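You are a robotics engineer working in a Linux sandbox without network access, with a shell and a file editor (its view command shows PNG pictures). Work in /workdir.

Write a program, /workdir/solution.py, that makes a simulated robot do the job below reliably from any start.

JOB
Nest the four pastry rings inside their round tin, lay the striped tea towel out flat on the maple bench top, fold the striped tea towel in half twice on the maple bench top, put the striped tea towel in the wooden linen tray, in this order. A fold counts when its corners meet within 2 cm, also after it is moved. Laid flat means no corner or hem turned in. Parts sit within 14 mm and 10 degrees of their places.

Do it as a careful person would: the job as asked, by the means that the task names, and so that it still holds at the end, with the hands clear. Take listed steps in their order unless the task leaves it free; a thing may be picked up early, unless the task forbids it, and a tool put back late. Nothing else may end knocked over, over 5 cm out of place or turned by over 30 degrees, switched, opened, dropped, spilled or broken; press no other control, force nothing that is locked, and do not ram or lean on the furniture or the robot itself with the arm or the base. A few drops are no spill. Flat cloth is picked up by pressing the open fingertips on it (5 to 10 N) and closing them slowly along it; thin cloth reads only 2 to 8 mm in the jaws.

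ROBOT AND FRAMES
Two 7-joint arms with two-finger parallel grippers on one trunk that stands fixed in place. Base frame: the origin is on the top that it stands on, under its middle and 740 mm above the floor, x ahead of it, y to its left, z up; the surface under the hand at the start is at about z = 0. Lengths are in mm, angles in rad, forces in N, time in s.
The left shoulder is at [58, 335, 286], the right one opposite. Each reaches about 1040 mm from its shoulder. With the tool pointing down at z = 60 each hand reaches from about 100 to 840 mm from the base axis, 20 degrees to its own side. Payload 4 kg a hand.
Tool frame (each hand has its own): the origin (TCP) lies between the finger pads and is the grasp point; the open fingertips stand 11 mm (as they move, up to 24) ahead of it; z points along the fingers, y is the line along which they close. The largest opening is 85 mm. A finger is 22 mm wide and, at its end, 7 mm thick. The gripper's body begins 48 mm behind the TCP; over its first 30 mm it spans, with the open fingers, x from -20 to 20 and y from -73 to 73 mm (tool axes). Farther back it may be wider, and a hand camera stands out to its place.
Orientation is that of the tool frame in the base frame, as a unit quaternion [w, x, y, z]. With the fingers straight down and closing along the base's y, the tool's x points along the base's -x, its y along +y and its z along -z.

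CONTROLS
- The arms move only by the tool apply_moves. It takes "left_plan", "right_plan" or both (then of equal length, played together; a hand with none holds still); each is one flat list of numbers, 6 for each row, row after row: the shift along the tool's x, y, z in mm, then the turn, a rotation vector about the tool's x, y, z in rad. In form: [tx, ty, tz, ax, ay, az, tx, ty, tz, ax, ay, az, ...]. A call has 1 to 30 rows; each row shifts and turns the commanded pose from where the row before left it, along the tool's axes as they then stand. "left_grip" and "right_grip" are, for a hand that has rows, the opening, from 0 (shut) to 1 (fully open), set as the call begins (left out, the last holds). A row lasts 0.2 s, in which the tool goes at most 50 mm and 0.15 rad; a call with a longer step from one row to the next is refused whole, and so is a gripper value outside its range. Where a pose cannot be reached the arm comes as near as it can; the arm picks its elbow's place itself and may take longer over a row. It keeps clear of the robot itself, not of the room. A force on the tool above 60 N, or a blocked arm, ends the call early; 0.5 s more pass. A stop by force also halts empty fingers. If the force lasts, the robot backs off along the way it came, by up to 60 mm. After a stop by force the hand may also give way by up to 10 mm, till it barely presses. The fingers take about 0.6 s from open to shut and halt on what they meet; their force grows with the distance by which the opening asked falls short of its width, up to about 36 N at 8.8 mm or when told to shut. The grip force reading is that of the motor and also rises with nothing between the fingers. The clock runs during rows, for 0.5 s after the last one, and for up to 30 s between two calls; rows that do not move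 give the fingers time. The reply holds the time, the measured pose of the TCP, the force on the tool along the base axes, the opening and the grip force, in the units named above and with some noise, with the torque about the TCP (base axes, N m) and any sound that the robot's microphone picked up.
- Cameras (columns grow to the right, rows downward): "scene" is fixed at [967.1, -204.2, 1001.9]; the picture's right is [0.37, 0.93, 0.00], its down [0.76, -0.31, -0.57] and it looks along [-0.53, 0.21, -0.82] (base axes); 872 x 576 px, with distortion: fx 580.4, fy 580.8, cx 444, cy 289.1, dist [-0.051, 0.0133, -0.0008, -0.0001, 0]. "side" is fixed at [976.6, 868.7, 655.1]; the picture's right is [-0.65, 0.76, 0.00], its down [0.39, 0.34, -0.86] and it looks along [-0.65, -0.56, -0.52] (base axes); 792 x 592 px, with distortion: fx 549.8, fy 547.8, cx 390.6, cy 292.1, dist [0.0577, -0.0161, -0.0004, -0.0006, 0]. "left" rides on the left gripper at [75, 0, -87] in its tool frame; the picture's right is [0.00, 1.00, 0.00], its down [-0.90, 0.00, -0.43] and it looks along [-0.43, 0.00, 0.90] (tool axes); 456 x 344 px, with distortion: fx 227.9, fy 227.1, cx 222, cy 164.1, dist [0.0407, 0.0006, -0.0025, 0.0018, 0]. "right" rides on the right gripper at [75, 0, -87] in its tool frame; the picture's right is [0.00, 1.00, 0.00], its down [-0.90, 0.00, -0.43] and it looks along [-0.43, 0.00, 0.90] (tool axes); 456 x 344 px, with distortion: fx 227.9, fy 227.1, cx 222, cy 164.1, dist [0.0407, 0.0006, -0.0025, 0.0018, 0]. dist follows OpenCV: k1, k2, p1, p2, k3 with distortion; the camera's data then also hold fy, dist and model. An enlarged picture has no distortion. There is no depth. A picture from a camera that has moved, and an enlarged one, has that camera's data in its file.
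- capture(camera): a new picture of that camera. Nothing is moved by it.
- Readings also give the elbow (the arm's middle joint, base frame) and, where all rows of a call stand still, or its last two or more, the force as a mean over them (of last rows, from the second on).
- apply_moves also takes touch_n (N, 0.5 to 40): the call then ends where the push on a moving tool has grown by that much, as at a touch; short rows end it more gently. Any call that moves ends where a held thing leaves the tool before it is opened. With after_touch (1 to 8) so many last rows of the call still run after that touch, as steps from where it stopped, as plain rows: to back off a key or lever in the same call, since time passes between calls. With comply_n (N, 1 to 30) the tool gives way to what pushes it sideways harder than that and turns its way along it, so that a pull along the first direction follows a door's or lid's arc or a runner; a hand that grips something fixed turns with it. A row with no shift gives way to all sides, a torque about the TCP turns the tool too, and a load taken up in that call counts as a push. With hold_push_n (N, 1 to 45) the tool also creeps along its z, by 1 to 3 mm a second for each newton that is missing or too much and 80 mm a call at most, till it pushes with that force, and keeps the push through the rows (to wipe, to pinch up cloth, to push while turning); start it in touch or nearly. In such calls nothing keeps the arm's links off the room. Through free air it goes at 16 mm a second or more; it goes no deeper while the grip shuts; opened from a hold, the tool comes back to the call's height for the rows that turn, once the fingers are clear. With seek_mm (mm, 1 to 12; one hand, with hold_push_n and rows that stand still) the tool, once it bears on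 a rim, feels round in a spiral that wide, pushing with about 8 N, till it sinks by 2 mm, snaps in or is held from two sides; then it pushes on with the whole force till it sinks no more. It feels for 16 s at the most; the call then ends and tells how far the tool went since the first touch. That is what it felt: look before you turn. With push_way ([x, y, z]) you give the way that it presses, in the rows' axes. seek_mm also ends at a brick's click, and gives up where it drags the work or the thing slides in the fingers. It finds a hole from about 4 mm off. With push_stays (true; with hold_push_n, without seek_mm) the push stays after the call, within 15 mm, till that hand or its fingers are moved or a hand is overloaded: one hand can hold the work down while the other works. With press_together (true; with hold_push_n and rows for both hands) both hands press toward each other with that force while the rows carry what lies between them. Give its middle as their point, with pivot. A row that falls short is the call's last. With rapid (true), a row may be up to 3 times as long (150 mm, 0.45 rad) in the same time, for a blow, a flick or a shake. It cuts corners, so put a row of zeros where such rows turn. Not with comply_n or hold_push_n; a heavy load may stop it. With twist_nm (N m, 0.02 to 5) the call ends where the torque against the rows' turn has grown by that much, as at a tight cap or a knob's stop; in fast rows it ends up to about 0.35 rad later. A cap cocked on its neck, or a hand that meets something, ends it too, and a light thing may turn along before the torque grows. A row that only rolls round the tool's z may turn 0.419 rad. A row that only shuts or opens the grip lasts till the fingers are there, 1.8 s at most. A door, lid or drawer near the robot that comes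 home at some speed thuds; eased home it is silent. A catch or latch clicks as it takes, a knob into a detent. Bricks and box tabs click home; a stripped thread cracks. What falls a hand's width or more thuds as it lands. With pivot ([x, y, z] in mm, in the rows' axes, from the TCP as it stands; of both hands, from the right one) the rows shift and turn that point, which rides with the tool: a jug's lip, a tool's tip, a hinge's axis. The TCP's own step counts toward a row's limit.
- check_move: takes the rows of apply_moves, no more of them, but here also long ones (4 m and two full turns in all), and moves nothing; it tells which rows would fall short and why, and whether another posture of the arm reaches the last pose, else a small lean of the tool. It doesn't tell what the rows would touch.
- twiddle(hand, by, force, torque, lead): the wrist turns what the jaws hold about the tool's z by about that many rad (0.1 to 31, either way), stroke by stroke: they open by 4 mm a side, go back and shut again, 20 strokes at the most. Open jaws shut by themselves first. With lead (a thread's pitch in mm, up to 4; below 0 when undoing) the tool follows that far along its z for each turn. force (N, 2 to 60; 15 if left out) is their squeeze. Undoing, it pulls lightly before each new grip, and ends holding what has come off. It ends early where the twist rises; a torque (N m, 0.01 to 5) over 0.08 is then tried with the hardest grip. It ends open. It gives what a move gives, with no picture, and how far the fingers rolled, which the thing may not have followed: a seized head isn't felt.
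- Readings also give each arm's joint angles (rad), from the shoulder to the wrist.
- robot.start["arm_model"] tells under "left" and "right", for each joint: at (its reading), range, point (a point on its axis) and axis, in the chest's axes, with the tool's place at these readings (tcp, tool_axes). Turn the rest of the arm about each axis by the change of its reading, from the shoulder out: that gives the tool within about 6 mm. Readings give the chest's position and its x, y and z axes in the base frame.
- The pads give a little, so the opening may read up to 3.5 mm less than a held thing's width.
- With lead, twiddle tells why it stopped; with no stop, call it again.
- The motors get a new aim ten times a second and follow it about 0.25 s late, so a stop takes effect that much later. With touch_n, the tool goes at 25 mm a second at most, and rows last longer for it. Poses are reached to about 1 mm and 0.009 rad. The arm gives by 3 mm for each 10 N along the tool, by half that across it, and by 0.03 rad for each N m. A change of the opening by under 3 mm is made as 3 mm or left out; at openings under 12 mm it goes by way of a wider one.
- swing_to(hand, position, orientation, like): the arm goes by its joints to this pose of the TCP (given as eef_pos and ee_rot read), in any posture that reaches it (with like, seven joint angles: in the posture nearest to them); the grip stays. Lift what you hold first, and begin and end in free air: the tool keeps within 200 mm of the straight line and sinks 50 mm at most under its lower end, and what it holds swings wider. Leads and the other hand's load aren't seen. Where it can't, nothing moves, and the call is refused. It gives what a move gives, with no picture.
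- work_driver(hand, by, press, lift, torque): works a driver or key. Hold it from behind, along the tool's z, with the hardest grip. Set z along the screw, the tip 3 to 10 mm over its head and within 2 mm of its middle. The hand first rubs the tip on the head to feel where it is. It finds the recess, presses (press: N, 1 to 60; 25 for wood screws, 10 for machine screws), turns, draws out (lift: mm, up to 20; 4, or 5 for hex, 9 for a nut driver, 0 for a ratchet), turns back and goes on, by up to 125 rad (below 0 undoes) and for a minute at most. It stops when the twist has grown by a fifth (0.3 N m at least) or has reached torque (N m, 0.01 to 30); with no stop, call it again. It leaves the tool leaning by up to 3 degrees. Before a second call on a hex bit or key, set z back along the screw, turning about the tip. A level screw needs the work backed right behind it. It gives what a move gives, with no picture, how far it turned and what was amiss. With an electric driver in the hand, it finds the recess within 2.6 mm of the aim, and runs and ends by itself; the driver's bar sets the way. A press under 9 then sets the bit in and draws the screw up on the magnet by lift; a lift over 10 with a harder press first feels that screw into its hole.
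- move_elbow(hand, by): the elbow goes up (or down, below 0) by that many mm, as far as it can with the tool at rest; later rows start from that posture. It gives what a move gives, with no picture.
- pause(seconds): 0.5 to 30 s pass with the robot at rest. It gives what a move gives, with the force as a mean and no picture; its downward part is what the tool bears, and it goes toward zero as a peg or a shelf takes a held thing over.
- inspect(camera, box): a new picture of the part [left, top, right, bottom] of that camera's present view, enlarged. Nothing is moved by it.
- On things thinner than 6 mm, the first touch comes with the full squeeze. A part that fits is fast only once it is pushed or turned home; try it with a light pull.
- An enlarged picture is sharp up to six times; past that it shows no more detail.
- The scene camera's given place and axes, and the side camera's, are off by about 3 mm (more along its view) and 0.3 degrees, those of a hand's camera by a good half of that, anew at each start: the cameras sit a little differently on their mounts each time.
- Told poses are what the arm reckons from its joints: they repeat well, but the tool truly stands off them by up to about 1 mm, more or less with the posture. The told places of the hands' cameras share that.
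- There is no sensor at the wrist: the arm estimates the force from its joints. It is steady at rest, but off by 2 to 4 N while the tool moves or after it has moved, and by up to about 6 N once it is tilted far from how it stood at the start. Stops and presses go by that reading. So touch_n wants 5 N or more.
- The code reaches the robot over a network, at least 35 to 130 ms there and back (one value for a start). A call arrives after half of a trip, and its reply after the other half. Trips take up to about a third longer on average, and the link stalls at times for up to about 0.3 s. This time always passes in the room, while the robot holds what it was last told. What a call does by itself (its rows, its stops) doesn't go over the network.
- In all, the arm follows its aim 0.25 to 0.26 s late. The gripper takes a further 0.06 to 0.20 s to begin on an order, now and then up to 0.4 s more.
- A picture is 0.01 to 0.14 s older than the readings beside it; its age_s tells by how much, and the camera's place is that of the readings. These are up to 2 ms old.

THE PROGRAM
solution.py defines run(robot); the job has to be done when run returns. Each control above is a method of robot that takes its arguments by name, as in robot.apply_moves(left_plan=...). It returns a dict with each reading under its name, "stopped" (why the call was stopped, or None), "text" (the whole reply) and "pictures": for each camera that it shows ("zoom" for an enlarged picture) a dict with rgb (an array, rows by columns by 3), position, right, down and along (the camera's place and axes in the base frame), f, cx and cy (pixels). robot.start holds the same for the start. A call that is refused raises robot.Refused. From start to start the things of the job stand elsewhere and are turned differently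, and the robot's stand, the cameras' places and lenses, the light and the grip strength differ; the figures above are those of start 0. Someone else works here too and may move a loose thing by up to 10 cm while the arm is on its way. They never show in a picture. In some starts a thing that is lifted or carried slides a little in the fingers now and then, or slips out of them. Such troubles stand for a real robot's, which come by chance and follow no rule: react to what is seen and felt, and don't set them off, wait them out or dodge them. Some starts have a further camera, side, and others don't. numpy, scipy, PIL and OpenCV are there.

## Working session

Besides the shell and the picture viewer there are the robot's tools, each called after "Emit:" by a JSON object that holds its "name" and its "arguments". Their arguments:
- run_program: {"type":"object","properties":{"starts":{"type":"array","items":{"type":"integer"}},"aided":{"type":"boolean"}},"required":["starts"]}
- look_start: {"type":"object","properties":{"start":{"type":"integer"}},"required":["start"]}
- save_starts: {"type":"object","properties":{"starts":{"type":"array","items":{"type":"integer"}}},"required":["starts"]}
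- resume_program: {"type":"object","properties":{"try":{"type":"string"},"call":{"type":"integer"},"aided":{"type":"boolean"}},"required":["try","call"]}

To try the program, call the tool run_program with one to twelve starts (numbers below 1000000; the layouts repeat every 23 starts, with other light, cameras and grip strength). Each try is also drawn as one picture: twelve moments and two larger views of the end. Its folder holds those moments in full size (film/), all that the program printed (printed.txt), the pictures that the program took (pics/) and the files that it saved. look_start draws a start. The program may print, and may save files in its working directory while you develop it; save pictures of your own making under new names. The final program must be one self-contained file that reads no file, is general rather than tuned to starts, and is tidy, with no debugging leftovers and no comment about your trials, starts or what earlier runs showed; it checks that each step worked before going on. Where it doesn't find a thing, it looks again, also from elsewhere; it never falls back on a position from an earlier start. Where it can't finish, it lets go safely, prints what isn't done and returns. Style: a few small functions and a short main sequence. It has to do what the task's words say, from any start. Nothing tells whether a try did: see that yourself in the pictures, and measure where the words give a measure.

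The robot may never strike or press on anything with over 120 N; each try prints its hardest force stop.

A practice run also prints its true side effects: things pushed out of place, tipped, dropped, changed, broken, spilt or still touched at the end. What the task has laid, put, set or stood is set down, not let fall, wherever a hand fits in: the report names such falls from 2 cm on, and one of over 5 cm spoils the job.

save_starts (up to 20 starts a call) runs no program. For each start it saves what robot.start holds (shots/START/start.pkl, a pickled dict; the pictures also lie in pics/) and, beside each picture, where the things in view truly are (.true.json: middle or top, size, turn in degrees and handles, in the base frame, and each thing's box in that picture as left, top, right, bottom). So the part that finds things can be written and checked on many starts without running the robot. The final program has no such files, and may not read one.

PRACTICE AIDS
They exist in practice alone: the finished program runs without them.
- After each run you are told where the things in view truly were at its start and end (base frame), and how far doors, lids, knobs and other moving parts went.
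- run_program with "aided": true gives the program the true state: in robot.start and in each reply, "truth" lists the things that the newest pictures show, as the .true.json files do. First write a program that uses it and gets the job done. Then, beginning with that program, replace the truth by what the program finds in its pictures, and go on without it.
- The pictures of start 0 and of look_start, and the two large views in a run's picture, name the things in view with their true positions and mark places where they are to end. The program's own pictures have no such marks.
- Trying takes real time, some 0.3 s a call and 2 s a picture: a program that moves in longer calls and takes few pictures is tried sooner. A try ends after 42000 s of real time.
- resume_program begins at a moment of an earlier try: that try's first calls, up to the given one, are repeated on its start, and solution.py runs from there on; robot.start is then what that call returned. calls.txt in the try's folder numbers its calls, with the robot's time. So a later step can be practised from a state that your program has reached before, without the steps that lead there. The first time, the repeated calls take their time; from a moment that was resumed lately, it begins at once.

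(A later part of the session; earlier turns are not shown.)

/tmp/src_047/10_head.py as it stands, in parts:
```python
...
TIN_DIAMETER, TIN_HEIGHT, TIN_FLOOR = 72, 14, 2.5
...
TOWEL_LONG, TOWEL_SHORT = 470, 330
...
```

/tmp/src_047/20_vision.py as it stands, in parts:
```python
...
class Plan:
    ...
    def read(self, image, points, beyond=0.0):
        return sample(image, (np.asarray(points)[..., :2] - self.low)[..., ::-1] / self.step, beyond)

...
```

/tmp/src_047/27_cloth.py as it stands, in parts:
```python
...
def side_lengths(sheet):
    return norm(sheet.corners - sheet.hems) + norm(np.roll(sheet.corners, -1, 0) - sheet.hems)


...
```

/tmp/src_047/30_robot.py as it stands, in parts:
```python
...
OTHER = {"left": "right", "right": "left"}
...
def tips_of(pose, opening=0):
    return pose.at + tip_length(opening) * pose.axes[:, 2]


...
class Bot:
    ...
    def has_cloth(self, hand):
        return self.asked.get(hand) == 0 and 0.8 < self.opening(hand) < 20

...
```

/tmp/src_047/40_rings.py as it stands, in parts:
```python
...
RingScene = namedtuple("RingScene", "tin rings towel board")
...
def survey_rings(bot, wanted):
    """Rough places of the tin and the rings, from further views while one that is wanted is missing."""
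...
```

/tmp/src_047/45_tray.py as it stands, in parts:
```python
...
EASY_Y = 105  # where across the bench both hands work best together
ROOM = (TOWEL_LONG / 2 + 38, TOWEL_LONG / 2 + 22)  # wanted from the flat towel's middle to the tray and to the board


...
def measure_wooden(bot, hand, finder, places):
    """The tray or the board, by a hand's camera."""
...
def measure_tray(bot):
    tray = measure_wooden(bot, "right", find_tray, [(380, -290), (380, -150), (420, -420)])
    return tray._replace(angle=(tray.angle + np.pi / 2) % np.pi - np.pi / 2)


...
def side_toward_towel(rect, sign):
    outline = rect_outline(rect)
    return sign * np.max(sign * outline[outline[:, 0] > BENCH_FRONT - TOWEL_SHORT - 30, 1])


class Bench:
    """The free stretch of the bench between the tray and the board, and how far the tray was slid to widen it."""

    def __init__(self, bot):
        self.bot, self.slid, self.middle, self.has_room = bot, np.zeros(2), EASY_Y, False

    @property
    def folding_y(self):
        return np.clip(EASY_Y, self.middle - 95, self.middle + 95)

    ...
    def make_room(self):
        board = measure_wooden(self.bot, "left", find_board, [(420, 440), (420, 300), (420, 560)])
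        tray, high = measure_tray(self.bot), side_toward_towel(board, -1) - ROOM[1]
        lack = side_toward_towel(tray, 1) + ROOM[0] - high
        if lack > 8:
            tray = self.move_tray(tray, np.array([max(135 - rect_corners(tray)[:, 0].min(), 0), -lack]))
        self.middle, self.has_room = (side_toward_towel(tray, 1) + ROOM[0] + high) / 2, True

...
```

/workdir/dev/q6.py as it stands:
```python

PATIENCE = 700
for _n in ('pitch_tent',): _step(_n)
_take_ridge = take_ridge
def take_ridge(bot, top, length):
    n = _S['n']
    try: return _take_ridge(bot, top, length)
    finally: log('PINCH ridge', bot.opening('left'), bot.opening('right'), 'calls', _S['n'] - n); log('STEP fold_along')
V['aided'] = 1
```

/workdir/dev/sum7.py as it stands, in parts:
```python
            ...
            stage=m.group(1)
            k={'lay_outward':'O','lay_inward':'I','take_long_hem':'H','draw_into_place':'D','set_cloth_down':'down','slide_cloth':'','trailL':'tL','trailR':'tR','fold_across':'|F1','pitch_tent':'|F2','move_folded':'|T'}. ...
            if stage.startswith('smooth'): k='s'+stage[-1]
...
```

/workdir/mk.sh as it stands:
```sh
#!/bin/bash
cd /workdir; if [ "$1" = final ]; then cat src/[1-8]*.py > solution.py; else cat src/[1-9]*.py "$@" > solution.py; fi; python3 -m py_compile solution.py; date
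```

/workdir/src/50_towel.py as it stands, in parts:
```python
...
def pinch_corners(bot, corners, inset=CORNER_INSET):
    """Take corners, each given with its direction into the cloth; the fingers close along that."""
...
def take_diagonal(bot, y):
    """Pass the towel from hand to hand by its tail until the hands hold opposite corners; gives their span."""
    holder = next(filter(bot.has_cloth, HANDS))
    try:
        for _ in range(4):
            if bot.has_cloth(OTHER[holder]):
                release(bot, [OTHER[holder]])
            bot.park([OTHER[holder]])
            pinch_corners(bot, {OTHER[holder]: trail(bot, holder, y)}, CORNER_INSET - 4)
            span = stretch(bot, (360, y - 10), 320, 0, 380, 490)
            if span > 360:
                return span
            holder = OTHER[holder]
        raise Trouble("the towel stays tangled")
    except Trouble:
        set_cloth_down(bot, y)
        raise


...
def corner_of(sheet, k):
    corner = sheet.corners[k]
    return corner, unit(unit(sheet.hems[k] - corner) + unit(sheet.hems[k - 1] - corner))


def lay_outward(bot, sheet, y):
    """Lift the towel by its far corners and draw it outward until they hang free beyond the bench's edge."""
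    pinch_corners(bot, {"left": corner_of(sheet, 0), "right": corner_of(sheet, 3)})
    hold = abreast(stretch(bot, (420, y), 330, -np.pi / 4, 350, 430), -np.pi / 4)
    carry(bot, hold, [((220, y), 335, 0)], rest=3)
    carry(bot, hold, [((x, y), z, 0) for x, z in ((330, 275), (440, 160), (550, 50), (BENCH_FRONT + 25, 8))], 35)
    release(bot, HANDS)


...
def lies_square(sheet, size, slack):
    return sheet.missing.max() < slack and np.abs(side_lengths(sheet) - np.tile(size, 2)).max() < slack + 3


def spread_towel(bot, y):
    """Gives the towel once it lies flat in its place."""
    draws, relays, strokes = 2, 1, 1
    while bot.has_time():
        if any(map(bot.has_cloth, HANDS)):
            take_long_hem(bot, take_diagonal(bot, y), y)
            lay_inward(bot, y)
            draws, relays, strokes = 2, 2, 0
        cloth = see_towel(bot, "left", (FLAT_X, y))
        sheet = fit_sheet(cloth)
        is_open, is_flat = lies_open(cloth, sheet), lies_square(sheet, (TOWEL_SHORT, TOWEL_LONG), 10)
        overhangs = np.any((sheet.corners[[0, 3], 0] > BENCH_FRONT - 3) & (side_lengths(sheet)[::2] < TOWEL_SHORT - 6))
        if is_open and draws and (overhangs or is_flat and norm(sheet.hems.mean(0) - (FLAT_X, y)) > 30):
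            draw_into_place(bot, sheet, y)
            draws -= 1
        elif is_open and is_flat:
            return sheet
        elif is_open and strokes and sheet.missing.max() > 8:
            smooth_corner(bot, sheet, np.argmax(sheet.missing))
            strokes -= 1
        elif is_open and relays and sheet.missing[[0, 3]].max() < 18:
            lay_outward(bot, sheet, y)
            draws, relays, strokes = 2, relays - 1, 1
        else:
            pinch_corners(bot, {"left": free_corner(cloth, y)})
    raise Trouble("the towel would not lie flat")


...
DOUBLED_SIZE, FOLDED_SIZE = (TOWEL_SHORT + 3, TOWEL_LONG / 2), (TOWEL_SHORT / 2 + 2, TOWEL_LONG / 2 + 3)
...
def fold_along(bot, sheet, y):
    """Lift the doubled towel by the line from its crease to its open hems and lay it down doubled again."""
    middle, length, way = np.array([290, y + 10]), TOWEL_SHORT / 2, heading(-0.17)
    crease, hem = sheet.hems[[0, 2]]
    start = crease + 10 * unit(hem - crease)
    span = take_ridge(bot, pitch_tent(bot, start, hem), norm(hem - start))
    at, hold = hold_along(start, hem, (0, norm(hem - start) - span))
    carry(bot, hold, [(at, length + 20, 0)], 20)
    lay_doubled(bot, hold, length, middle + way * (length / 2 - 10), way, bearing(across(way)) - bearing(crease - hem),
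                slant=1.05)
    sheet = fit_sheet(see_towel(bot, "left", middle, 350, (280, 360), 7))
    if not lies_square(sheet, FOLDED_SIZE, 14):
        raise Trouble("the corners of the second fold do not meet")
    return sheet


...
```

View /workdir/v/a.png

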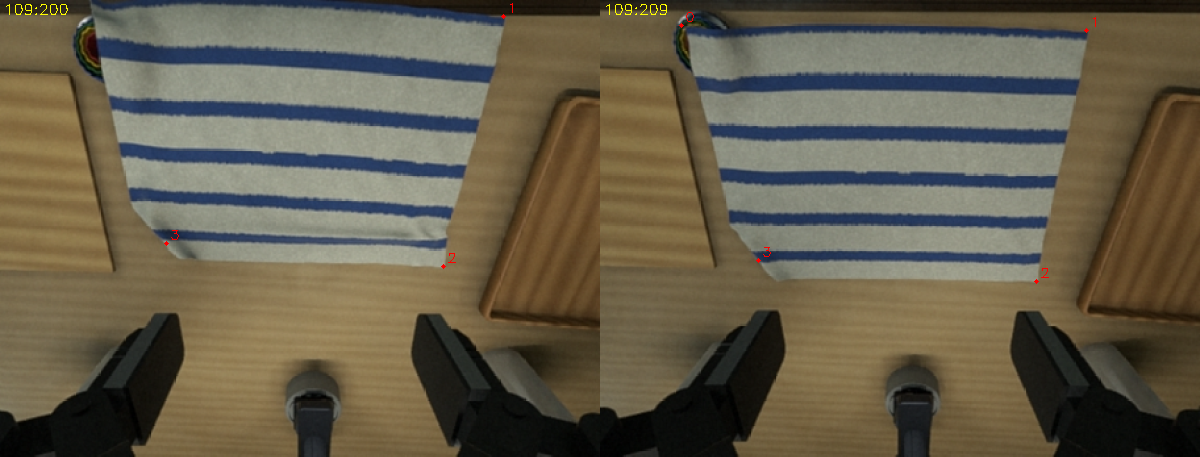

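```bash
cd /workdir; python3 - <<'E'
s=open('src/45_tray.py').read()
s=s.replace("""ROOM = (TOWEL_LONG / 2 + 38, TOWEL_LONG / 2 + 22)  # wanted from the flat towel's middle to the tray and to the board
""","""ROOM = TOWEL_LONG / 2 + np.array([38, 22, 50])  # wanted from the flat towel's middle to the tray, board and tin
""")
s=s.replace("""        board = measure_wooden(self.bot, "left", find_board, [(420, 440), (420, 300), (420, 560)])
        tray, high = measure_tray(self.bot), side_toward_towel(board, -1) - ROOM[1]
""","""        tin = survey_rings(self.bot, "red").tin
        board = measure_wooden(self.bot, "left", find_board, [(420, 440), (420, 300), (420, 560)])
        tray = measure_tray(self.bot)
        high = min(side_toward_towel(board, -1) - ROOM[1], tin[1] - TIN_DIAMETER / 2 - ROOM[2])
""")
s=s.replace('"""The free stretch of the bench between the tray and the board, and how far the tray was slid to widen it."""','"""The free stretch of the bench beside the tray, and how far the tray was slid to widen it."""')
open('src/45_tray.py','w').write(s)
s=open('src/50_towel.py').read()
s=s.replace("""        for _ in range(4):
            if bot.has_cloth(OTHER[holder]):""","""        for _ in range(8):
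            if bot.has_cloth(OTHER[holder]):""")
s=s.replace('''def lay_outward(bot, sheet, y):
    """Lift the towel by its far corners and draw it outward until they hang free beyond the bench's edge."""
    pinch_corners(bot, {"left": corner_of(sheet, 0), "right": corner_of(sheet, 3)})
''','''def lay_outward(bot, y):
    """Draw the towel outward until the held corners hang free beyond the bench's edge."""
''')
s=s.replace("""            lay_outward(bot, sheet, y)
""","""            pinch_corners(bot, {"left": corner_of(sheet, 0), "right": corner_of(sheet, 3)})
            (lay_outward if relays % 2 else lay_inward)(bot, y)
""")
s=s.replace("draws, relays, strokes = 2, 2, 0","draws, relays, strokes = 2, 3, 0")
s=s.replace("""    return sheet.missing.max() < slack and np.abs(side_lengths(sheet) - np.tile(size, 2)).max() < slack + 3""","""    return max(*sheet.missing, *np.abs(side_lengths(sheet) - np.tile(size, 2))) < slack""")
s=s.replace("lies_square(sheet, FOLDED_SIZE, 14)","lies_square(sheet, FOLDED_SIZE, 12)")
open('src/50_towel.py','w').write(s)
E
cat dev/mock.py | head -70; sed -i 's/PATIENCE = 700/PATIENCE = 800/' dev/q6.py
```

```text
"""kinematic dry run of solution.py: mock.py layout"""
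import sys,os,pickle,json,numpy as np; sys.path.insert(0,'/workdir/dev'); sys.path.insert(0,'/workdir')
os.makedirs('/tmp/mock',exist_ok=True); os.chdir('/tmp/mock')
import solution as S, lay
from scipy.spatial.transform import Rotation as R
lo=int(sys.argv[1]); O=lay.things(lo)
class Refused(Exception): pass
class Mock:
    Refused=Refused
    def __init__(s):
        s.start=pickle.load(open(f'/workdir/shots/{lo}/start.pkl','rb')); s.r={k:v for k,v in s.start.items() if k!='pictures'}; s.t=0; s.worst={}
    def apply_moves(s,**kw):
        P={h:S.Bot.pose(type('B',(),{'readings':s.r}),h) for h in S.HANDS}; n=0; st=None
        rows={h:np.reshape(kw[h+'_plan'],(-1,6)) for h in S.HANDS if h+'_plan' in kw}
        assert len({len(r) for r in rows.values()})==1
        for i in range(len(next(iter(rows.values())))):
            for h,r in rows.items():
                assert np.linalg.norm(r[i,:3])<=50 and np.linalg.norm(r[i,3:])<=0.15,(h,r[i])
                p=P[h]; P[h]=p=S.Pose(p.at+p.axes@r[i,:3],p.axes@R.from_rotvec(r[i,3:]).as_matrix())
                w=p.at-312*p.axes[:,2]; d=np.linalg.norm(w-S.SHOULDERS[h]); yaw=S.lean_and_yaw(h,p)[1]-S.easy_yaw(h,p.at)
                if not 228<d<722 or abs(yaw)>2.95: S.log('MOCK reach',h,p,d,yaw)
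            seg={h:np.linspace(P[h].at-60*P[h].axes[:,2],P[h].at-312*P[h].axes[:,2],8) for h in P}
            d=np.linalg.norm(seg['left'][:,None]-seg['right'],axis=-1).min()
            if d<150: S.log('MOCK close',d,P['left'],P['right'])
            s.t+=0.2
        s.t+=0.6
        for h in rows:
            q=R.from_matrix(P[h].axes).as_quat(); s.r[h+'_eef_pos']=P[h].at; s.r[h+'_ee_rot']=q[[3,0,1,2]]
            if h+'_grip' in kw:
                g=kw[h+'_grip']; assert 0<=g<=1; hold=6.0 if 1 and s.r[h+'_grip_width']==30 and P[h].at[2]>33 and not kw.get('hold_push_n') else 4.5
                s.r[h+'_grip_width']=round(max(g*85,hold),1); s.r[h+'_grasp_force']=30 if g==0 else 0
        s.r['t']=s.t; return dict(s.r,stopped=st,text='')
    def capture(s,camera): return dict(s.r,pictures={camera:s.start['pictures'][camera]},text='')
    def inspect(s,camera,box): return dict(s.r,pictures={'zoom':s.start['pictures'][camera]},text='')
m=Mock()
def rect_of(k,size):
    c,_,y=O[k]; return S.Rect(np.array(c,float),np.radians(y-90),size)
state={'tray':rect_of('tray',S.TRAY_SIZE)}
S.find_tray=lambda p: state['tray']; S.find_board=lambda p: rect_of('board',S.BOARD_SIZE)
_st=S.slide_tray
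def st(bot,tray,shift): _st(bot,tray,shift); state['tray']=tray._replace(at=tray.at+shift)
S.slide_tray=st
def cloth(poly,stripe):
    pl=S.Plan([],(110,-620),(S.BENCH_FRONT,560),2,1.5); mask=np.zeros(pl.seen.shape,np.uint8)
    S.cv2.fillPoly(mask,[np.round((np.array(poly,float)-pl.low)/pl.step)[:,::-1].astype(np.int32)],1); mask=mask>0
    pl.masks['blue']=mask&((pl.points@S.across(S.heading(stripe)))%58<20)
    con=max(S.cv2.findContours(mask.astype(np.uint8),S.cv2.RETR_EXTERNAL,S.cv2.CHAIN_APPROX_NONE)[0],key=len)[:,0]
    return S.Cloth(pl,mask,pl.points[con[:,1],con[:,0]])
def box(x0,x1,y,w): return [(x0,y-w/2),(x1,y-w/2),(x1,y+w/2),(x0,y+w/2)]
F=int(os.environ.get('F',1))
def script():
    y=state['y']; t=np.array(O['towel']); fy=np.clip(105,y-95,y+95)
    yield cloth(t+np.array([[130,120],[40,110],[-100,0],[-100,-80],[60,-60],[110,40]]),0)
    yield cloth([(410,y-100),(450,y-60),(450,y+150),(340,y+150),(370,y-50)],0)
    for _ in range(2): yield cloth([(282,y-117*F),(540,y-280*F),(540,y+220*F)],0.92*F)
    yield cloth(box(300,630,y,470),1.57)
    b=box(232,564,y,470); yield cloth(b[:3]+[(252,y+235),(232,y+215)],1.57); yield cloth(box(300,630,y,470),1.57)
    yield cloth(b,1.57)
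    if S.V.get('iron'): yield cloth(b,1.57)
    yield cloth(box(232,564,fy,232),1.57)
    yield cloth(S.rect_corners(S.Rect(np.array([285.,fy+10]),-0.17,(167,238))),1.57)
    for _ in range(2): yield cloth(S.rect_corners(state['tray']._replace(size=(232,162))),0)
    while True: yield cloth(b,1.57)
_mr=S.Bench.make_room
def mr(s): _mr(s); state['y']=s.middle
S.Bench.make_room=mr
g=script(); S._find_cloth=lambda p,z: next(g)
S.state=lambda *a: None
S._truth=lambda n: {'own_corners':np.zeros((4,3)),'lies_open':0,'top_z':0}
S.find_tray=lambda p: state['tray']; S.mount_error=lambda *a: np.zeros(3); S.nest_rings=lambda bot: None
```

```bash
cd /workdir; tail -5 dev/mock.py; python3 - <<'E'
s=open('dev/mock.py').read()
s=s.replace("S.nest_rings=lambda bot: None","S.nest_rings=lambda bot: None; S.find_ridge_end=lambda bot,guess: S.tips_of(guess)-22*guess.axes[:,2]; S.survey_rings=lambda *a: S.RingScene(np.array([500.,float(os.environ.get('TIN',450))]),0,0,0)")
open('dev/mock.py','w').write(s)
s=open('dev/sum7.py').read()
s=s.replace("'move_folded':'|T'}","'move_folded':'|T'}")
open('dev/sum7.py','w').write(s)
E
./mk.sh dev/xlib.py dev/hooks.py dev/q6.py; for t in 450 250; do TIN=$t python3 dev/mock.py 17 2>&1 | tail -3; grep -E "MOCK|PRINT|Error|STAGE" /tmp/mock/log.txt | cut -c1-150 | head; done
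```

```text
S.run(m)
L=open('log.txt').read().split('\n')
import itertools
out=[l[:150] for l in L if 'MOCK' in l or 'PRINT' in l or 'Error' in l or '  File' in l or 'STAGE tray' in l]
for k,grp in itertools.groupby(out,key=lambda l:l[l.find('MOCK'):][:12] if 'MOCK' in l else l): grp=list(grp); print(grp[len(grp)//2], f'x{len(grp)}' if len(grp)>1 else '')
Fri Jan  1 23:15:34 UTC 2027
[157|248] MOCK reach left P([486.0, -235.0, 120.0]) 722.31 0.84 
[162|258] STAGE tray [] 
[98|151] STAGE flat
[157|248] MOCK reach left P([486.0, -235.0, 120.0]) 722.31 0.84
[162|258] STAGE tray []
[163|255] MOCK close 137.05 P([479.0, -304.0, 84.0]) P([303.0, -299.0, 86.0]) x6
[169|266] STAGE tray [] 
[105|160] STAGE flat
[161|251] MOCK close 141.40 P([484.0, -312.0, 39.0]) P([301.0, -299.0, 39.0])
[162|254] MOCK close 141.40 P([484.0, -312.0, 39.0]) P([301.0, -299.0, 39.0])
[163|255] MOCK close 139.15 P([481.0, -308.0, 61.0]) P([302.0, -299.0, 62.0])
[163|255] MOCK close 137.05 P([479.0, -304.0, 84.0]) P([303.0, -299.0, 86.0])
[163|255] MOCK close 135.11 P([476.0, -300.0, 107.0]) P([304.0, -299.0, 109.0])
[164|256] MOCK close 134.99 P([476.0, -300.0, 120.0]) P([304.0, -299.0, 109.0])
[169|266] STAGE tray []
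```

Emit:
{"name": "run_program", "arguments": {"starts": [112,113,114,115,116,117,118,119,120,121,122,123], "aided": true}}

```text
start 112: the program ran to its end; ended at 443 s after 302 calls; force stops 0; side effects: none; picture: runs/049_start112/film.png
truly, at the start (base frame, mm): shallow round tin middle [520.0, 518.0, 17.0], turned 69.0 degrees; red pastry ring middle [478.0, 418.0, 24.0], turned -129.0 degrees; yellow pastry ring middle [352.0, 333.0, 14.0], turned 151.0 degrees; green pastry ring middle [400.0, 591.0, 24.0], turned 84.0 degrees; blue pastry ring middle [385.0, 483.0, 24.0], turned 178.0 degrees; striped tea towel middle [346.0, 102.0, 22.0], its own corners [[347.0, 133.0, 1.0], [231.0, 35.0, 1.0], [334.0, 22.0, 20.0], [497.0, 190.0, 1.0]], 21% lying open; maple bench top top [182.0, 130.0, 0.0], turned 90.0 degrees; wooden linen tray top [364.0, -298.0, 6.0], turned 81.0 degrees; long drying board middle [414.0, 508.0, 5.0], turned 92.0 degrees; wooden linen tray middle [364.0, -298.0, 15.0], turned 81.0 degrees
truly, at the end (base frame, mm): shallow round tin middle [520.0, 518.0, 17.0], turned 69.0 degrees; red pastry ring middle [520.0, 518.0, 27.0], turned -118.0 degrees; yellow pastry ring middle [520.0, 517.0, 27.0], turned 172.0 degrees; green pastry ring middle [521.0, 518.0, 27.0], turned 68.0 degrees; blue pastry ring middle [521.0, 517.0, 27.0], turned 175.0 degrees; striped tea towel middle [367.0, -297.0, 10.0], its own corners [[274.0, -190.0, 11.0], [265.0, -206.0, 7.0], [251.0, -221.0, 15.0], [263.0, -205.0, 8.0]], 27% lying open; maple bench top top [182.0, 130.0, 0.0], turned 90.0 degrees; wooden linen tray top [366.0, -296.0, 6.0], turned 80.0 degrees; wooden linen tray middle [366.0, -296.0,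 15.0], turned 80.0 degrees; long drying board middle [414.0, 508.0, 5.0], turned 92.0 degrees

start 113: the program ran to its end; ended at 862 s after 518 calls; force stops 0; side effects: none; picture: runs/049_start113/film.png
truly, at the start (base frame, mm): shallow round tin middle [458.0, 466.0, 17.0], turned -95.0 degrees; red pastry ring middle [383.0, 442.0, 24.0], turned -87.0 degrees; yellow pastry ring middle [346.0, 192.0, 14.0], turned -30.0 degrees; green pastry ring middle [298.0, 436.0, 24.0], turned -87.0 degrees; blue pastry ring middle [436.0, 282.0, 20.0], turned 126.0 degrees; striped tea towel middle [361.0, 32.0, 25.0], its own corners [[361.0, 60.0, 3.0], [263.0, -42.0, 1.0], [363.0, -25.0, 42.0], [490.0, 148.0, 2.0]], 20% lying open; maple bench top top [182.0, 30.0, 0.0], turned 90.0 degrees; wooden linen tray top [333.0, -361.0, 6.0], turned 78.0 degrees; long drying board middle [390.0, 392.0, 5.0], turned 93.0 degrees
truly, at the end (base frame, mm): shallow round tin middle [458.0, 466.0, 17.0], turned -95.0 degrees; red pastry ring middle [457.0, 467.0, 27.0], turned -88.0 degrees; yellow pastry ring middle [457.0, 467.0, 27.0], turned 15.0 degrees; green pastry ring middle [458.0, 468.0, 27.0], turned -93.0 degrees; blue pastry ring middle [456.0, 468.0, 27.0], turned 62.0 degrees; striped tea towel middle [399.0, 33.0, 1.0], its own corners [[565.0, 268.0, 9.0], [560.0, -198.0, 2.0], [231.0, -197.0, 1.0], [238.0, 262.0, 12.0]], 98% lying open; maple bench top top [182.0, 30.0, 0.0], turned 90.0 degrees; wooden linen tray top [332.0, -363.0, 6.0], turned 78.0 degrees; wooden linen tray middle [332.0, -363.0, 15.0], turned 78.0 degrees; long drying board middle [390.0, 392.0, 5.0], turned 93.0 degrees
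truly, parts that move: small pan clasp turns from 0 (shut) to 90 (open) degrees: 90 at the start, 90 to 90 on the way, 90 at the end; cream bakery box lid flap turns from 90 (shut) to 0 (open) degrees: 0 at the start, 0 to 0 on the way, 0 at the end; cream bakery box right lid wing turns from 90 (shut) to 0 (open) degrees: 0 at the start, 0 to 0 on the way, 0 at the end; cream bakery box right back ear turns from 90 (shut) to 0 (open) degrees: 0 at the start, 0 to 0 on the way, 0 at the end; cream bakery box lid turns from 90 (shut) to 0 (open) degrees: 0 at the start, 0 to 0 on the way, 0 at the end; cream bakery box back wall turns from 90 (shut) to 0 (open) degrees: -0 at the start, -0 to -0 on the way, -0 at the end; cream bakery box right side turns from 90 (shut) to 0 (open) degrees: 0 at the start, 0 to 0 on the way, 0 at the end; cream bakery box right front ear turns from 90 (shut) to 0 (open) degrees: -0 at the start, -0 to -0 on the way, -0 at the end

start 114: the program ran to its end; ended at 841 s after 521 calls; force stops 0; side effects: none; picture: runs/049_start114/film.png
truly, at the start (base frame, mm): shallow round tin middle [508.0, 513.0, 17.0], turned 87.0 degrees; red pastry ring middle [411.0, 540.0, 24.0], turned -99.0 degrees; yellow pastry ring middle [339.0, 469.0, 24.0], turned -70.0 degrees; green pastry ring middle [358.0, 603.0, 21.0], turned 163.0 degrees; blue pastry ring middle [373.0, 383.0, 21.0], turned 68.0 degrees; striped tea towel middle [361.0, 181.0, 24.0], its own corners [[351.0, 211.0, 1.0], [263.0, 95.0, 1.0], [372.0, 109.0, 34.0], [483.0, 313.0, 2.0]], 20% lying open; maple bench top top [182.0, 130.0, 0.0], turned 90.0 degrees; wooden linen tray top [330.0, -294.0, 6.0], turned 94.0 degrees; long drying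 board middle [408.0, 490.0, 5.0], turned 81.0 degrees; wooden linen tray middle [330.0, -294.0, 15.0], turned 94.0 degrees
truly, at the end (base frame, mm): shallow round tin middle [508.0, 513.0, 17.0], turned 88.0 degrees; red pastry ring middle [508.0, 512.0, 27.0], turned -62.0 degrees; yellow pastry ring middle [510.0, 512.0, 27.0], turned -126.0 degrees; green pastry ring middle [509.0, 512.0, 27.0], turned 144.0 degrees; blue pastry ring middle [506.0, 512.0, 27.0], turned 27.0 degrees; striped tea towel middle [461.0, 118.0, 14.0], its own corners [[477.0, 252.0, 10.0], [523.0, 249.0, 14.0], [412.0, 49.0, 2.0], [458.0, -40.0, 6.0]], 29% lying open; maple bench top top [182.0, 130.0, 0.0], turned 90.0 degrees; wooden linen tray top [330.0, -294.0, 6.0], turned 94.0 degrees; wooden linen tray middle [330.0, -294.0, 15.0], turned 94.0 degrees; long drying board middle [408.0, 490.0, 5.0], turned 81.0 degrees
truly, parts that move: cream bakery box right lid wing turns from 90 (shut) to 0 (open) degrees: 0 at the start, 0 to 0 on the way, 0 at the end; cream bakery box right back ear turns from 90 (shut) to 0 (open) degrees: 0 at the start, 0 to 0 on the way, 0 at the end; cream bakery box right side turns from 90 (shut) to 0 (open) degrees: 0 at the start, 0 to 0 on the way, 0 at the end; cream bakery box right front ear turns from 90 (shut) to 0 (open) degrees: -0 at the start, -0 to -0 on the way, -0 at the end

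start 115: the program ran to its end; ended at 443 s after 310 calls; force stops 0; side effects: none; picture: runs/049_start115/film.png
truly, at the start (base frame, mm): shallow round tin middle [479.0, 573.0, 17.0], turned -174.0 degrees; red pastry ring middle [385.0, 536.0, 24.0], turned 173.0 degrees; yellow pastry ring middle [321.0, 442.0, 24.0], turned -51.0 degrees; green pastry ring middle [510.0, 436.0, 24.0], turned 55.0 degrees; blue pastry ring middle [417.0, 372.0, 21.0], turned 25.0 degrees; striped tea towel middle [318.0, 198.0, 26.0], its own corners [[311.0, 229.0, 1.0], [217.0, 121.0, 1.0], [327.0, 126.0, 35.0], [450.0, 309.0, 1.0]], 20% lying open; maple bench top top [182.0, 130.0, 0.0], turned 90.0 degrees; wooden linen tray top [341.0, -292.0, 6.0], turned 97.0 degrees; long drying board middle [372.0, 478.0, 5.0], turned 96.0 degrees; wooden linen tray middle [341.0, -292.0, 15.0], turned 97.0 degrees
truly, at the end (base frame, mm): shallow round tin middle [480.0, 573.0, 17.0], turned -174.0 degrees; red pastry ring middle [481.0, 573.0, 27.0], turned 170.0 degrees; yellow pastry ring middle [479.0, 571.0, 27.0], turned -44.0 degrees; green pastry ring middle [479.0, 572.0, 27.0], turned 72.0 degrees; blue pastry ring middle [479.0, 572.0, 27.0], turned -32.0 degrees; striped tea towel middle [341.0, -293.0, 10.0], its own corners [[220.0, -223.0, 9.0], [220.0, -225.0, 7.0], [220.0, -243.0, 10.0], [223.0, -222.0, 10.0]], 26% lying open; maple bench top top [182.0, 130.0, 0.0], turned 90.0 degrees; wooden linen tray top [343.0, -293.0, 6.0], turned 97.0 degrees; wooden linen tray middle [343.0, -293.0, 15.0], turned 97.0 degrees; long drying board middle [372.0, 478.0, 5.0], turned 96.0 degrees

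start 116: the program ran to its end; ended at 573 s after 372 calls; force stops 0; side effects: none; picture: runs/049_start116/film.png
truly, at the start (base frame, mm): shallow round tin middle [518.0, 488.0, 17.0], turned 147.0 degrees; red pastry ring middle [369.0, 529.0, 24.0], turned 11.0 degrees; yellow pastry ring middle [309.0, 411.0, 24.0], turned 172.0 degrees; green pastry ring middle [310.0, 553.0, 24.0], turned -88.0 degrees; blue pastry ring middle [399.0, 414.0, 24.0], turned -109.0 degrees; striped tea towel middle [364.0, 185.0, 26.0], its own corners [[383.0, 225.0, 1.0], [260.0, 119.0, 1.0], [357.0, 111.0, 21.0], [504.0, 287.0, 2.0]], 19% lying open; maple bench top top [182.0, 130.0, 0.0], turned 90.0 degrees; wooden linen tray top [284.0, -146.0, 6.0], turned 82.0 degrees; long drying board middle [401.0, 508.0, 5.0], turned 92.0 degrees; wooden linen tray middle [284.0, -146.0, 15.0], turned 82.0 degrees
truly, at the end (base frame, mm): shallow round tin middle [518.0, 488.0, 17.0], turned 147.0 degrees; red pastry ring middle [518.0, 487.0, 27.0], turned 28.0 degrees; yellow pastry ring middle [518.0, 487.0, 27.0], turned 167.0 degrees; green pastry ring middle [519.0, 489.0, 27.0], turned -111.0 degrees; blue pastry ring middle [517.0, 488.0, 27.0], turned -130.0 degrees; striped tea towel middle [287.0, -151.0, 10.0], its own corners [[175.0, -80.0, 20.0], [187.0, -65.0, 15.0], [192.0, -50.0, 9.0], [192.0, -45.0, 7.0]], 27% lying open; maple bench top top [182.0, 130.0, 0.0], turned 90.0 degrees; wooden linen tray top [288.0, -148.0, 6.0], turned 83.0 degrees; long drying board middle [401.0, 508.0, 5.0], turned 92.0 degrees; wooden linen tray middle [288.0, -148.0, 15.0], turned 83.0 degrees
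truly, parts that move: cream bakery box right lid wing turns from 90 (shut) to 0 (open) degrees: 0 at the start, 0 to 0 on the way, 0 at the end; cream bakery box right back ear turns from 90 (shut) to 0 (open) degrees: 0 at the start, 0 to 0 on the way, 0 at the end; cream bakery box right front ear turns from 90 (shut) to 0 (open) degrees: -0 at the start, -0 to -0 on the way, -0 at the end; cream bakery box right side turns from 90 (shut) to 0 (open) degrees: 0 at the start, 0 to 0 on the way, 0 at the end

start 117: the program ran to its end; ended at 782 s after 507 calls; force stops 0; side effects: striped towel on the floor; picture: runs/049_start117/film.png
truly, at the start (base frame, mm): shallow round tin middle [544.0, 508.0, 16.0], turned -163.0 degrees; red pastry ring middle [349.0, 565.0, 24.0], turned 66.0 degrees; yellow pastry ring middle [352.0, 317.0, 14.0], turned 0.0 degrees; green pastry ring middle [455.0, 568.0, 24.0], turned 174.0 degrees; blue pastry ring middle [302.0, 387.0, 20.0], turned 4.0 degrees; striped tea towel middle [325.0, 169.0, 21.0], its own corners [[327.0, 208.0, 1.0], [250.0, 66.0, 1.0], [356.0, 114.0, 28.0], [439.0, 319.0, 2.0]], 21% lying open; maple bench top top [182.0, 130.0, 0.0], turned 90.0 degrees; wooden linen tray top [372.0, -275.0, 6.0], turned 107.0 degrees; long drying board middle [402.0, 500.0, 5.0], turned 90.0 degrees; wooden linen tray middle [372.0, -275.0, 15.0], turned 107.0 degrees
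truly, at the end (base frame, mm): shallow round tin middle [510.0, 508.0, 17.0], turned -164.0 degrees; red pastry ring middle [510.0, 507.0, 27.0], turned 49.0 degrees; yellow pastry ring middle [510.0, 508.0, 27.0], turned 69.0 degrees; green pastry ring middle [511.0, 507.0, 27.0], turned -144.0 degrees; blue pastry ring middle [511.0, 508.0, 27.0], turned -55.0 degrees; striped tea towel middle [634.0, 124.0, -722.0], its own corners [[762.0, 135.0, -733.0], [614.0, -18.0, -736.0], [550.0, 186.0, -739.0], [559.0, 259.0, -739.0]], 23% lying open; maple bench top top [182.0, 130.0, 0.0], turned 90.0 degrees; wooden linen tray top [370.0, -272.0, 6.0], turned 106.0 degrees; wooden linen tray middle [370.0, -272.0, 15.0], turned 106.0 degrees; long drying board middle [402.0, 500.0, 5.0], turned 90.0 degrees
truly, parts that move: cream bakery box right lid wing turns from 90 (shut) to 0 (open) degrees: 0 at the start, 0 to 0 on the way, 0 at the end; cream bakery box right back ear turns from 90 (shut) to 0 (open) degrees: 0 at the start, 0 to 0 on the way, 0 at the end; cream bakery box right side turns from 90 (shut) to 0 (open) degrees: 0 at the start, 0 to 0 on the way, 0 at the end; cream bakery box right front ear turns from 90 (shut) to 0 (open) degrees: -0 at the start, -0 to -0 on the way, -0 at the end

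start 118: the program ran to its end; ended at 923 s after 541 calls; force stops 0; side effects: none; picture: runs/049_start118/film.png
truly, at the start (base frame, mm): shallow round tin middle [533.0, 329.0, 17.0], turned 106.0 degrees; red pastry ring middle [485.0, 396.0, 24.0], turned -169.0 degrees; yellow pastry ring middle [331.0, 336.0, 24.0], turned -83.0 degrees; green pastry ring middle [509.0, 477.0, 24.0], turned 119.0 degrees; blue pastry ring middle [433.0, 296.0, 22.0], turned -126.0 degrees; striped tea towel middle [380.0, 98.0, 22.0], its own corners [[372.0, 127.0, 1.0], [280.0, 16.0, 1.0], [387.0, 29.0, 32.0], [499.0, 230.0, 2.0]], 21% lying open; maple bench top top [182.0, 30.0, 0.0], turned 90.0 degrees; wooden linen tray top [332.0, -360.0, 6.0], turned 77.0 degrees; long drying board middle [419.0, 397.0, 5.0], turned 97.0 degrees
truly, at the end (base frame, mm): shallow round tin middle [533.0, 329.0, 17.0], turned 106.0 degrees; red pastry ring middle [534.0, 329.0, 27.0], turned -102.0 degrees; yellow pastry ring middle [534.0, 328.0, 27.0], turned -84.0 degrees; green pastry ring middle [534.0, 329.0, 27.0], turned 101.0 degrees; blue pastry ring middle [533.0, 328.0, 27.0], turned -30.0 degrees; striped tea towel middle [486.0, 5.0, -9.0], its own corners [[332.0, 242.0, 1.0], [326.0, -223.0, 5.0], [587.0, -225.0, -72.0], [580.0, 223.0, -73.0]], 78% lying open; maple bench top top [182.0, 30.0, 0.0], turned 90.0 degrees; wooden linen tray top [338.0, -362.0, 6.0], turned 76.0 degrees; wooden linen tray middle [338.0, -362.0, 15.0], turned 76.0 degrees; long drying board middle [419.0, 397.0, 5.0], turned 97.0 degrees

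start 119: the program ran to its end; ended at 854 s after 529 calls; force stops 0; side effects: none; picture: runs/049_start119/film.png
truly, at the start (base frame, mm): shallow round tin middle [491.0, 571.0, 17.0], turned -113.0 degrees; red pastry ring middle [337.0, 591.0, 24.0], turned 91.0 degrees; yellow pastry ring middle [435.0, 313.0, 14.0], turned -169.0 degrees; green pastry ring middle [285.0, 456.0, 24.0], turned 48.0 degrees; blue pastry ring middle [372.0, 468.0, 24.0], turned -177.0 degrees; striped tea towel middle [410.0, 94.0, 22.0], its own corners [[411.0, 135.0, 1.0], [314.0, 7.0, 1.0], [442.0, 38.0, 35.0], [549.0, 206.0, 2.0]], 20% lying open; maple bench top top [182.0, 130.0, 0.0], turned 90.0 degrees; wooden linen tray top [347.0, -270.0, 6.0], turned 105.0 degrees; long drying board middle [402.0, 500.0, 5.0], turned 90.0 degrees
truly, at the end (base frame, mm): shallow round tin middle [483.0, 516.0, 17.0], turned -123.0 degrees; red pastry ring middle [483.0, 515.0, 27.0], turned 66.0 degrees; yellow pastry ring middle [484.0, 516.0, 27.0], turned -148.0 degrees; green pastry ring middle [484.0, 516.0, 27.0], turned 38.0 degrees; blue pastry ring middle [483.0, 516.0, 27.0], turned 178.0 degrees; striped tea towel middle [423.0, 105.0, 11.0], its own corners [[469.0, 113.0, 4.0], [618.0, 182.0, -35.0], [322.0, 265.0, 2.0], [348.0, -4.0, 2.0]], 40% lying open; maple bench top top [182.0, 130.0, 0.0], turned 90.0 degrees; wooden linen tray top [344.0, -271.0, 6.0], turned 103.0 degrees; wooden linen tray middle [344.0, -271.0, 15.0], turned 103.0 degrees; long drying board middle [382.0, 459.0, 5.0], turned 80.0 degrees
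truly, parts that move: small pan clasp turns from 0 (shut) to 90 (open) degrees: 90 at the start, 90 to 90 on the way, 90 at the end; cream bakery box lid flap turns from 90 (shut) to 0 (open) degrees: 0 at the start, 0 to 0 on the way, 0 at the end; cream bakery box right lid wing turns from 90 (shut) to 0 (open) degrees: 0 at the start, 0 to 0 on the way, 0 at the end; cream bakery box right back ear turns from 90 (shut) to 0 (open) degrees: 0 at the start, 0 to 0 on the way, 0 at the end; cream bakery box lid turns from 90 (shut) to 0 (open) degrees: 0 at the start, 0 to 0 on the way, 0 at the end; cream bakery box back wall turns from 90 (shut) to 0 (open) degrees: -0 at the start, -0 to -0 on the way, -0 at the end; cream bakery box right front ear turns from 90 (shut) to 0 (open) degrees: -0 at the start, -0 to -0 on the way, -0 at the end; cream bakery box inner wall turns from 90 (shut) to 0 (open) degrees: 0 at the start, 0 to 0 on the way, 0 at the end

start 120: the program ran to its end; ended at 456 s after 300 calls; force stops 0; side effects: none; picture: runs/049_start120/film.png
truly, at the start (base frame, mm): shallow round tin middle [483.0, 432.0, 17.0], turned -108.0 degrees; red pastry ring middle [486.0, 353.0, 24.0], turned 164.0 degrees; yellow pastry ring middle [341.0, 401.0, 24.0], turned 30.0 degrees; green pastry ring middle [360.0, 476.0, 24.0], turned 65.0 degrees; blue pastry ring middle [407.0, 302.0, 20.0], turned 65.0 degrees; striped tea towel middle [395.0, 109.0, 22.0], its own corners [[381.0, 131.0, 1.0], [287.0, 35.0, 1.0], [411.0, 46.0, 33.0], [539.0, 222.0, 2.0]], 22% lying open; maple bench top top [182.0, 80.0, 0.0], turned 90.0 degrees; wooden linen tray top [371.0, -344.0, 6.0], turned 90.0 degrees; long drying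 board middle [418.0, 418.0, 5.0], turned 91.0 degrees
truly, at the end (base frame, mm): shallow round tin middle [483.0, 432.0, 17.0], turned -108.0 degrees; red pastry ring middle [483.0, 432.0, 27.0], turned 108.0 degrees; yellow pastry ring middle [482.0, 432.0, 27.0], turned 0.0 degrees; green pastry ring middle [484.0, 433.0, 27.0], turned 53.0 degrees; blue pastry ring middle [483.0, 433.0, 27.0], turned 24.0 degrees; striped tea towel middle [372.0, -344.0, 10.0], its own corners [[260.0, -261.0, 10.0], [258.0, -262.0, 9.0], [255.0, -276.0, 12.0], [259.0, -261.0, 11.0]], 26% lying open; maple bench top top [182.0, 80.0, 0.0], turned 90.0 degrees; wooden linen tray top [372.0, -344.0, 6.0], turned 90.0 degrees; wooden linen tray middle [372.0, -344.0, 15.0], turned 90.0 degrees; long drying board middle [418.0, 418.0, 5.0], turned 91.0 degrees

start 121: the program ran to its end; ended at 531 s after 345 calls; force stops 0; side effects: none; picture: runs/049_start121/film.png
truly, at the start (base frame, mm): shallow round tin middle [525.0, 359.0, 17.0], turned 51.0 degrees; red pastry ring middle [503.0, 475.0, 24.0], turned 75.0 degrees; yellow pastry ring middle [424.0, 257.0, 14.0], turned 148.0 degrees; green pastry ring middle [291.0, 371.0, 24.0], turned 67.0 degrees; blue pastry ring middle [403.0, 344.0, 24.0], turned -90.0 degrees; striped tea towel middle [392.0, 94.0, 22.0], its own corners [[398.0, 135.0, 1.0], [319.0, -7.0, 1.0], [425.0, 41.0, 26.0], [500.0, 243.0, 2.0]], 21% lying open; maple bench top top [182.0, 30.0, 0.0], turned 90.0 degrees; wooden linen tray top [346.0, -391.0, 6.0], turned 93.0 degrees; long drying board middle [408.0, 392.0, 5.0], turned 90.0 degrees
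truly, at the end (base frame, mm): shallow round tin middle [525.0, 359.0, 17.0], turned 52.0 degrees; red pastry ring middle [524.0, 360.0, 27.0], turned 88.0 degrees; yellow pastry ring middle [524.0, 359.0, 27.0], turned -144.0 degrees; green pastry ring middle [524.0, 359.0, 27.0], turned 60.0 degrees; blue pastry ring middle [525.0, 359.0, 27.0], turned -111.0 degrees; striped tea towel middle [345.0, -393.0, 10.0], its own corners [[233.0, -316.0, 11.0], [233.0, -315.0, 7.0], [223.0, -338.0, 12.0], [229.0, -331.0, 10.0]], 26% lying open; maple bench top top [182.0, 30.0, 0.0], turned 90.0 degrees; wooden linen tray top [349.0, -390.0, 6.0], turned 92.0 degrees; wooden linen tray middle [349.0, -390.0, 15.0], turned 92.0 degrees; long drying board middle [408.0, 392.0, 5.0], turned 90.0 degrees
truly, parts that move: cream bakery box right lid wing turns from 90 (shut) to 0 (open) degrees: 0 at the start, 0 to 0 on the way, 0 at the end; cream bakery box right back ear turns from 90 (shut) to 0 (open) degrees: 0 at the start, 0 to 0 on the way, 0 at the end; cream bakery box right side turns from 90 (shut) to 0 (open) degrees: 0 at the start, 0 to 0 on the way, 0 at the end; cream bakery box right front ear turns from 90 (shut) to 0 (open) degrees: -0 at the start, -0 to -0 on the way, -0 at the end

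start 122: the program ran to its end; ended at 860 s after 540 calls; force stops 0; side effects: none; picture: runs/049_start122/film.png
truly, at the start (base frame, mm): shallow round tin middle [503.0, 343.0, 17.0], turned 96.0 degrees; red pastry ring middle [461.0, 523.0, 15.0], turned -1.0 degrees; yellow pastry ring middle [435.0, 196.0, 14.0], turned -126.0 degrees; green pastry ring middle [376.0, 483.0, 24.0], turned -85.0 degrees; blue pastry ring middle [379.0, 396.0, 24.0], turned -111.0 degrees; striped tea towel middle [338.0, -10.0, 24.0], its own corners [[323.0, 20.0, 1.0], [244.0, -87.0, 1.0], [351.0, -76.0, 23.0], [467.0, 91.0, 1.0]], 19% lying open; maple bench top top [182.0, 30.0, 0.0], turned 90.0 degrees; wooden linen tray top [329.0, -374.0, 6.0], turned 71.0 degrees; long drying board middle [402.0, 400.0, 5.0], turned 90.0 degrees
truly, at the end (base frame, mm): shallow round tin middle [503.0, 343.0, 17.0], turned 96.0 degrees; red pastry ring middle [503.0, 343.0, 27.0], turned -8.0 degrees; yellow pastry ring middle [503.0, 342.0, 27.0], turned -105.0 degrees; green pastry ring middle [504.0, 343.0, 27.0], turned -138.0 degrees; blue pastry ring middle [503.0, 344.0, 27.0], turned -122.0 degrees; striped tea towel middle [477.0, 32.0, -2.0], its own corners [[428.0, 257.0, 1.0], [322.0, -190.0, 1.0], [601.0, -199.0, -52.0], [580.0, 247.0, -48.0]], 73% lying open; maple bench top top [182.0, 30.0, 0.0], turned 90.0 degrees; wooden linen tray top [334.0, -373.0, 6.0], turned 71.0 degrees; wooden linen tray middle [334.0, -373.0, 15.0], turned 71.0 degrees; long drying board middle [402.0, 400.0, 5.0], turned 90.0 degrees
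truly, parts that move: small pan clasp turns from 0 (shut) to 90 (open) degrees: 90 at the start, 90 to 90 on the way, 90 at the end; cream bakery box right lid wing turns from 90 (shut) to 0 (open) degrees: 0 at the start, 0 to 0 on the way, 0 at the end; cream bakery box right back ear turns from 90 (shut) to 0 (open) degrees: 0 at the start, 0 to 0 on the way, 0 at the end; cream bakery box lid turns from 90 (shut) to 0 (open) degrees: 0 at the start, 0 to 0 on the way, 0 at the end; cream bakery box lid flap turns from 90 (shut) to 0 (open) degrees: 0 at the start, 0 to 0 on the way, 0 at the end; cream bakery box right side turns from 90 (shut) to 0 (open) degrees: 0 at the start, 0 to 0 on the way, 0 at the end; cream bakery box back wall turns from 90 (shut) to 0 (open) degrees: -0 at the start, -0 to -0 on the way, -0 at the end; cream bakery box right front ear turns from 90 (shut) to 0 (open) degrees: -0 at the start, -0 to -0 on the way, -0 at the end

start 123: the program ran to its end; ended at 923 s after 601 calls; force stops 0; side effects: none; picture: runs/049_start123/film.png
truly, at the start (base frame, mm): shallow round tin middle [485.0, 473.0, 17.0], turned 69.0 degrees; red pastry ring middle [501.0, 308.0, 24.0], turned -30.0 degrees; yellow pastry ring middle [375.0, 402.0, 24.0], turned 131.0 degrees; green pastry ring middle [385.0, 486.0, 24.0], turned -119.0 degrees; blue pastry ring middle [388.0, 255.0, 14.0], turned -47.0 degrees; striped tea towel middle [367.0, -15.0, 21.0], its own corners [[367.0, 25.0, 1.0], [285.0, -114.0, 1.0], [394.0, -82.0, 23.0], [488.0, 112.0, 2.0]], 20% lying open; maple bench top top [182.0, 30.0, 0.0], turned 90.0 degrees; wooden linen tray top [335.0, -351.0, 6.0], turned 80.0 degrees; long drying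 board middle [402.0, 400.0, 5.0], turned 90.0 degrees
truly, at the end (base frame, mm): shallow round tin middle [484.0, 453.0, 17.0], turned 65.0 degrees; red pastry ring middle [483.0, 453.0, 27.0], turned -16.0 degrees; yellow pastry ring middle [485.0, 453.0, 27.0], turned 95.0 degrees; green pastry ring middle [484.0, 453.0, 27.0], turned -131.0 degrees; blue pastry ring middle [484.0, 453.0, 27.0], turned -73.0 degrees; striped tea towel middle [480.0, 33.0, -6.0], its own corners [[596.0, 264.0, -67.0], [612.0, -180.0, -21.0], [320.0, -203.0, 1.0], [333.0, 267.0, 1.0]], 81% lying open; maple bench top top [182.0, 30.0, 0.0], turned 90.0 degrees; wooden linen tray top [335.0, -349.0, 6.0], turned 80.0 degrees; wooden linen tray middle [335.0, -349.0, 15.0], turned 80.0 degrees; long drying board middle [396.0, 386.0, 5.0], turned 86.0 degrees
truly, parts that move: small pan clasp turns from 0 (shut) to 90 (open) degrees: 90 at the start, 90 to 90 on the way, 90 at the end; cream bakery box right lid wing turns from 90 (shut) to 0 (open) degrees: 0 at the start, 0 to 0 on the way, 0 at the end; cream bakery box lid flap turns from 90 (shut) to 0 (open) degrees: 0 at the start, 0 to 0 on the way, 0 at the end; cream bakery box lid turns from 90 (shut) to 0 (open) degrees: 0 at the start, 0 to 0 on the way, 0 at the end; cream bakery box right back ear turns from 90 (shut) to 0 (open) degrees: 0 at the start, 0 to 0 on the way, 0 at the end; cream bakery box right front ear turns from 90 (shut) to 0 (open) degrees: -0 at the start, -0 to -0 on the way, -0 at the end; cream bakery box inner wall turns from 90 (shut) to 0 (open) degrees: 0 at the start, 0 to 0 on the way, 0 at the end; cream bakery box wall top turns from 90 (shut) to 0 (open) degrees: -0 at the start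, -0 to -0 on the way, -0 at the end
```

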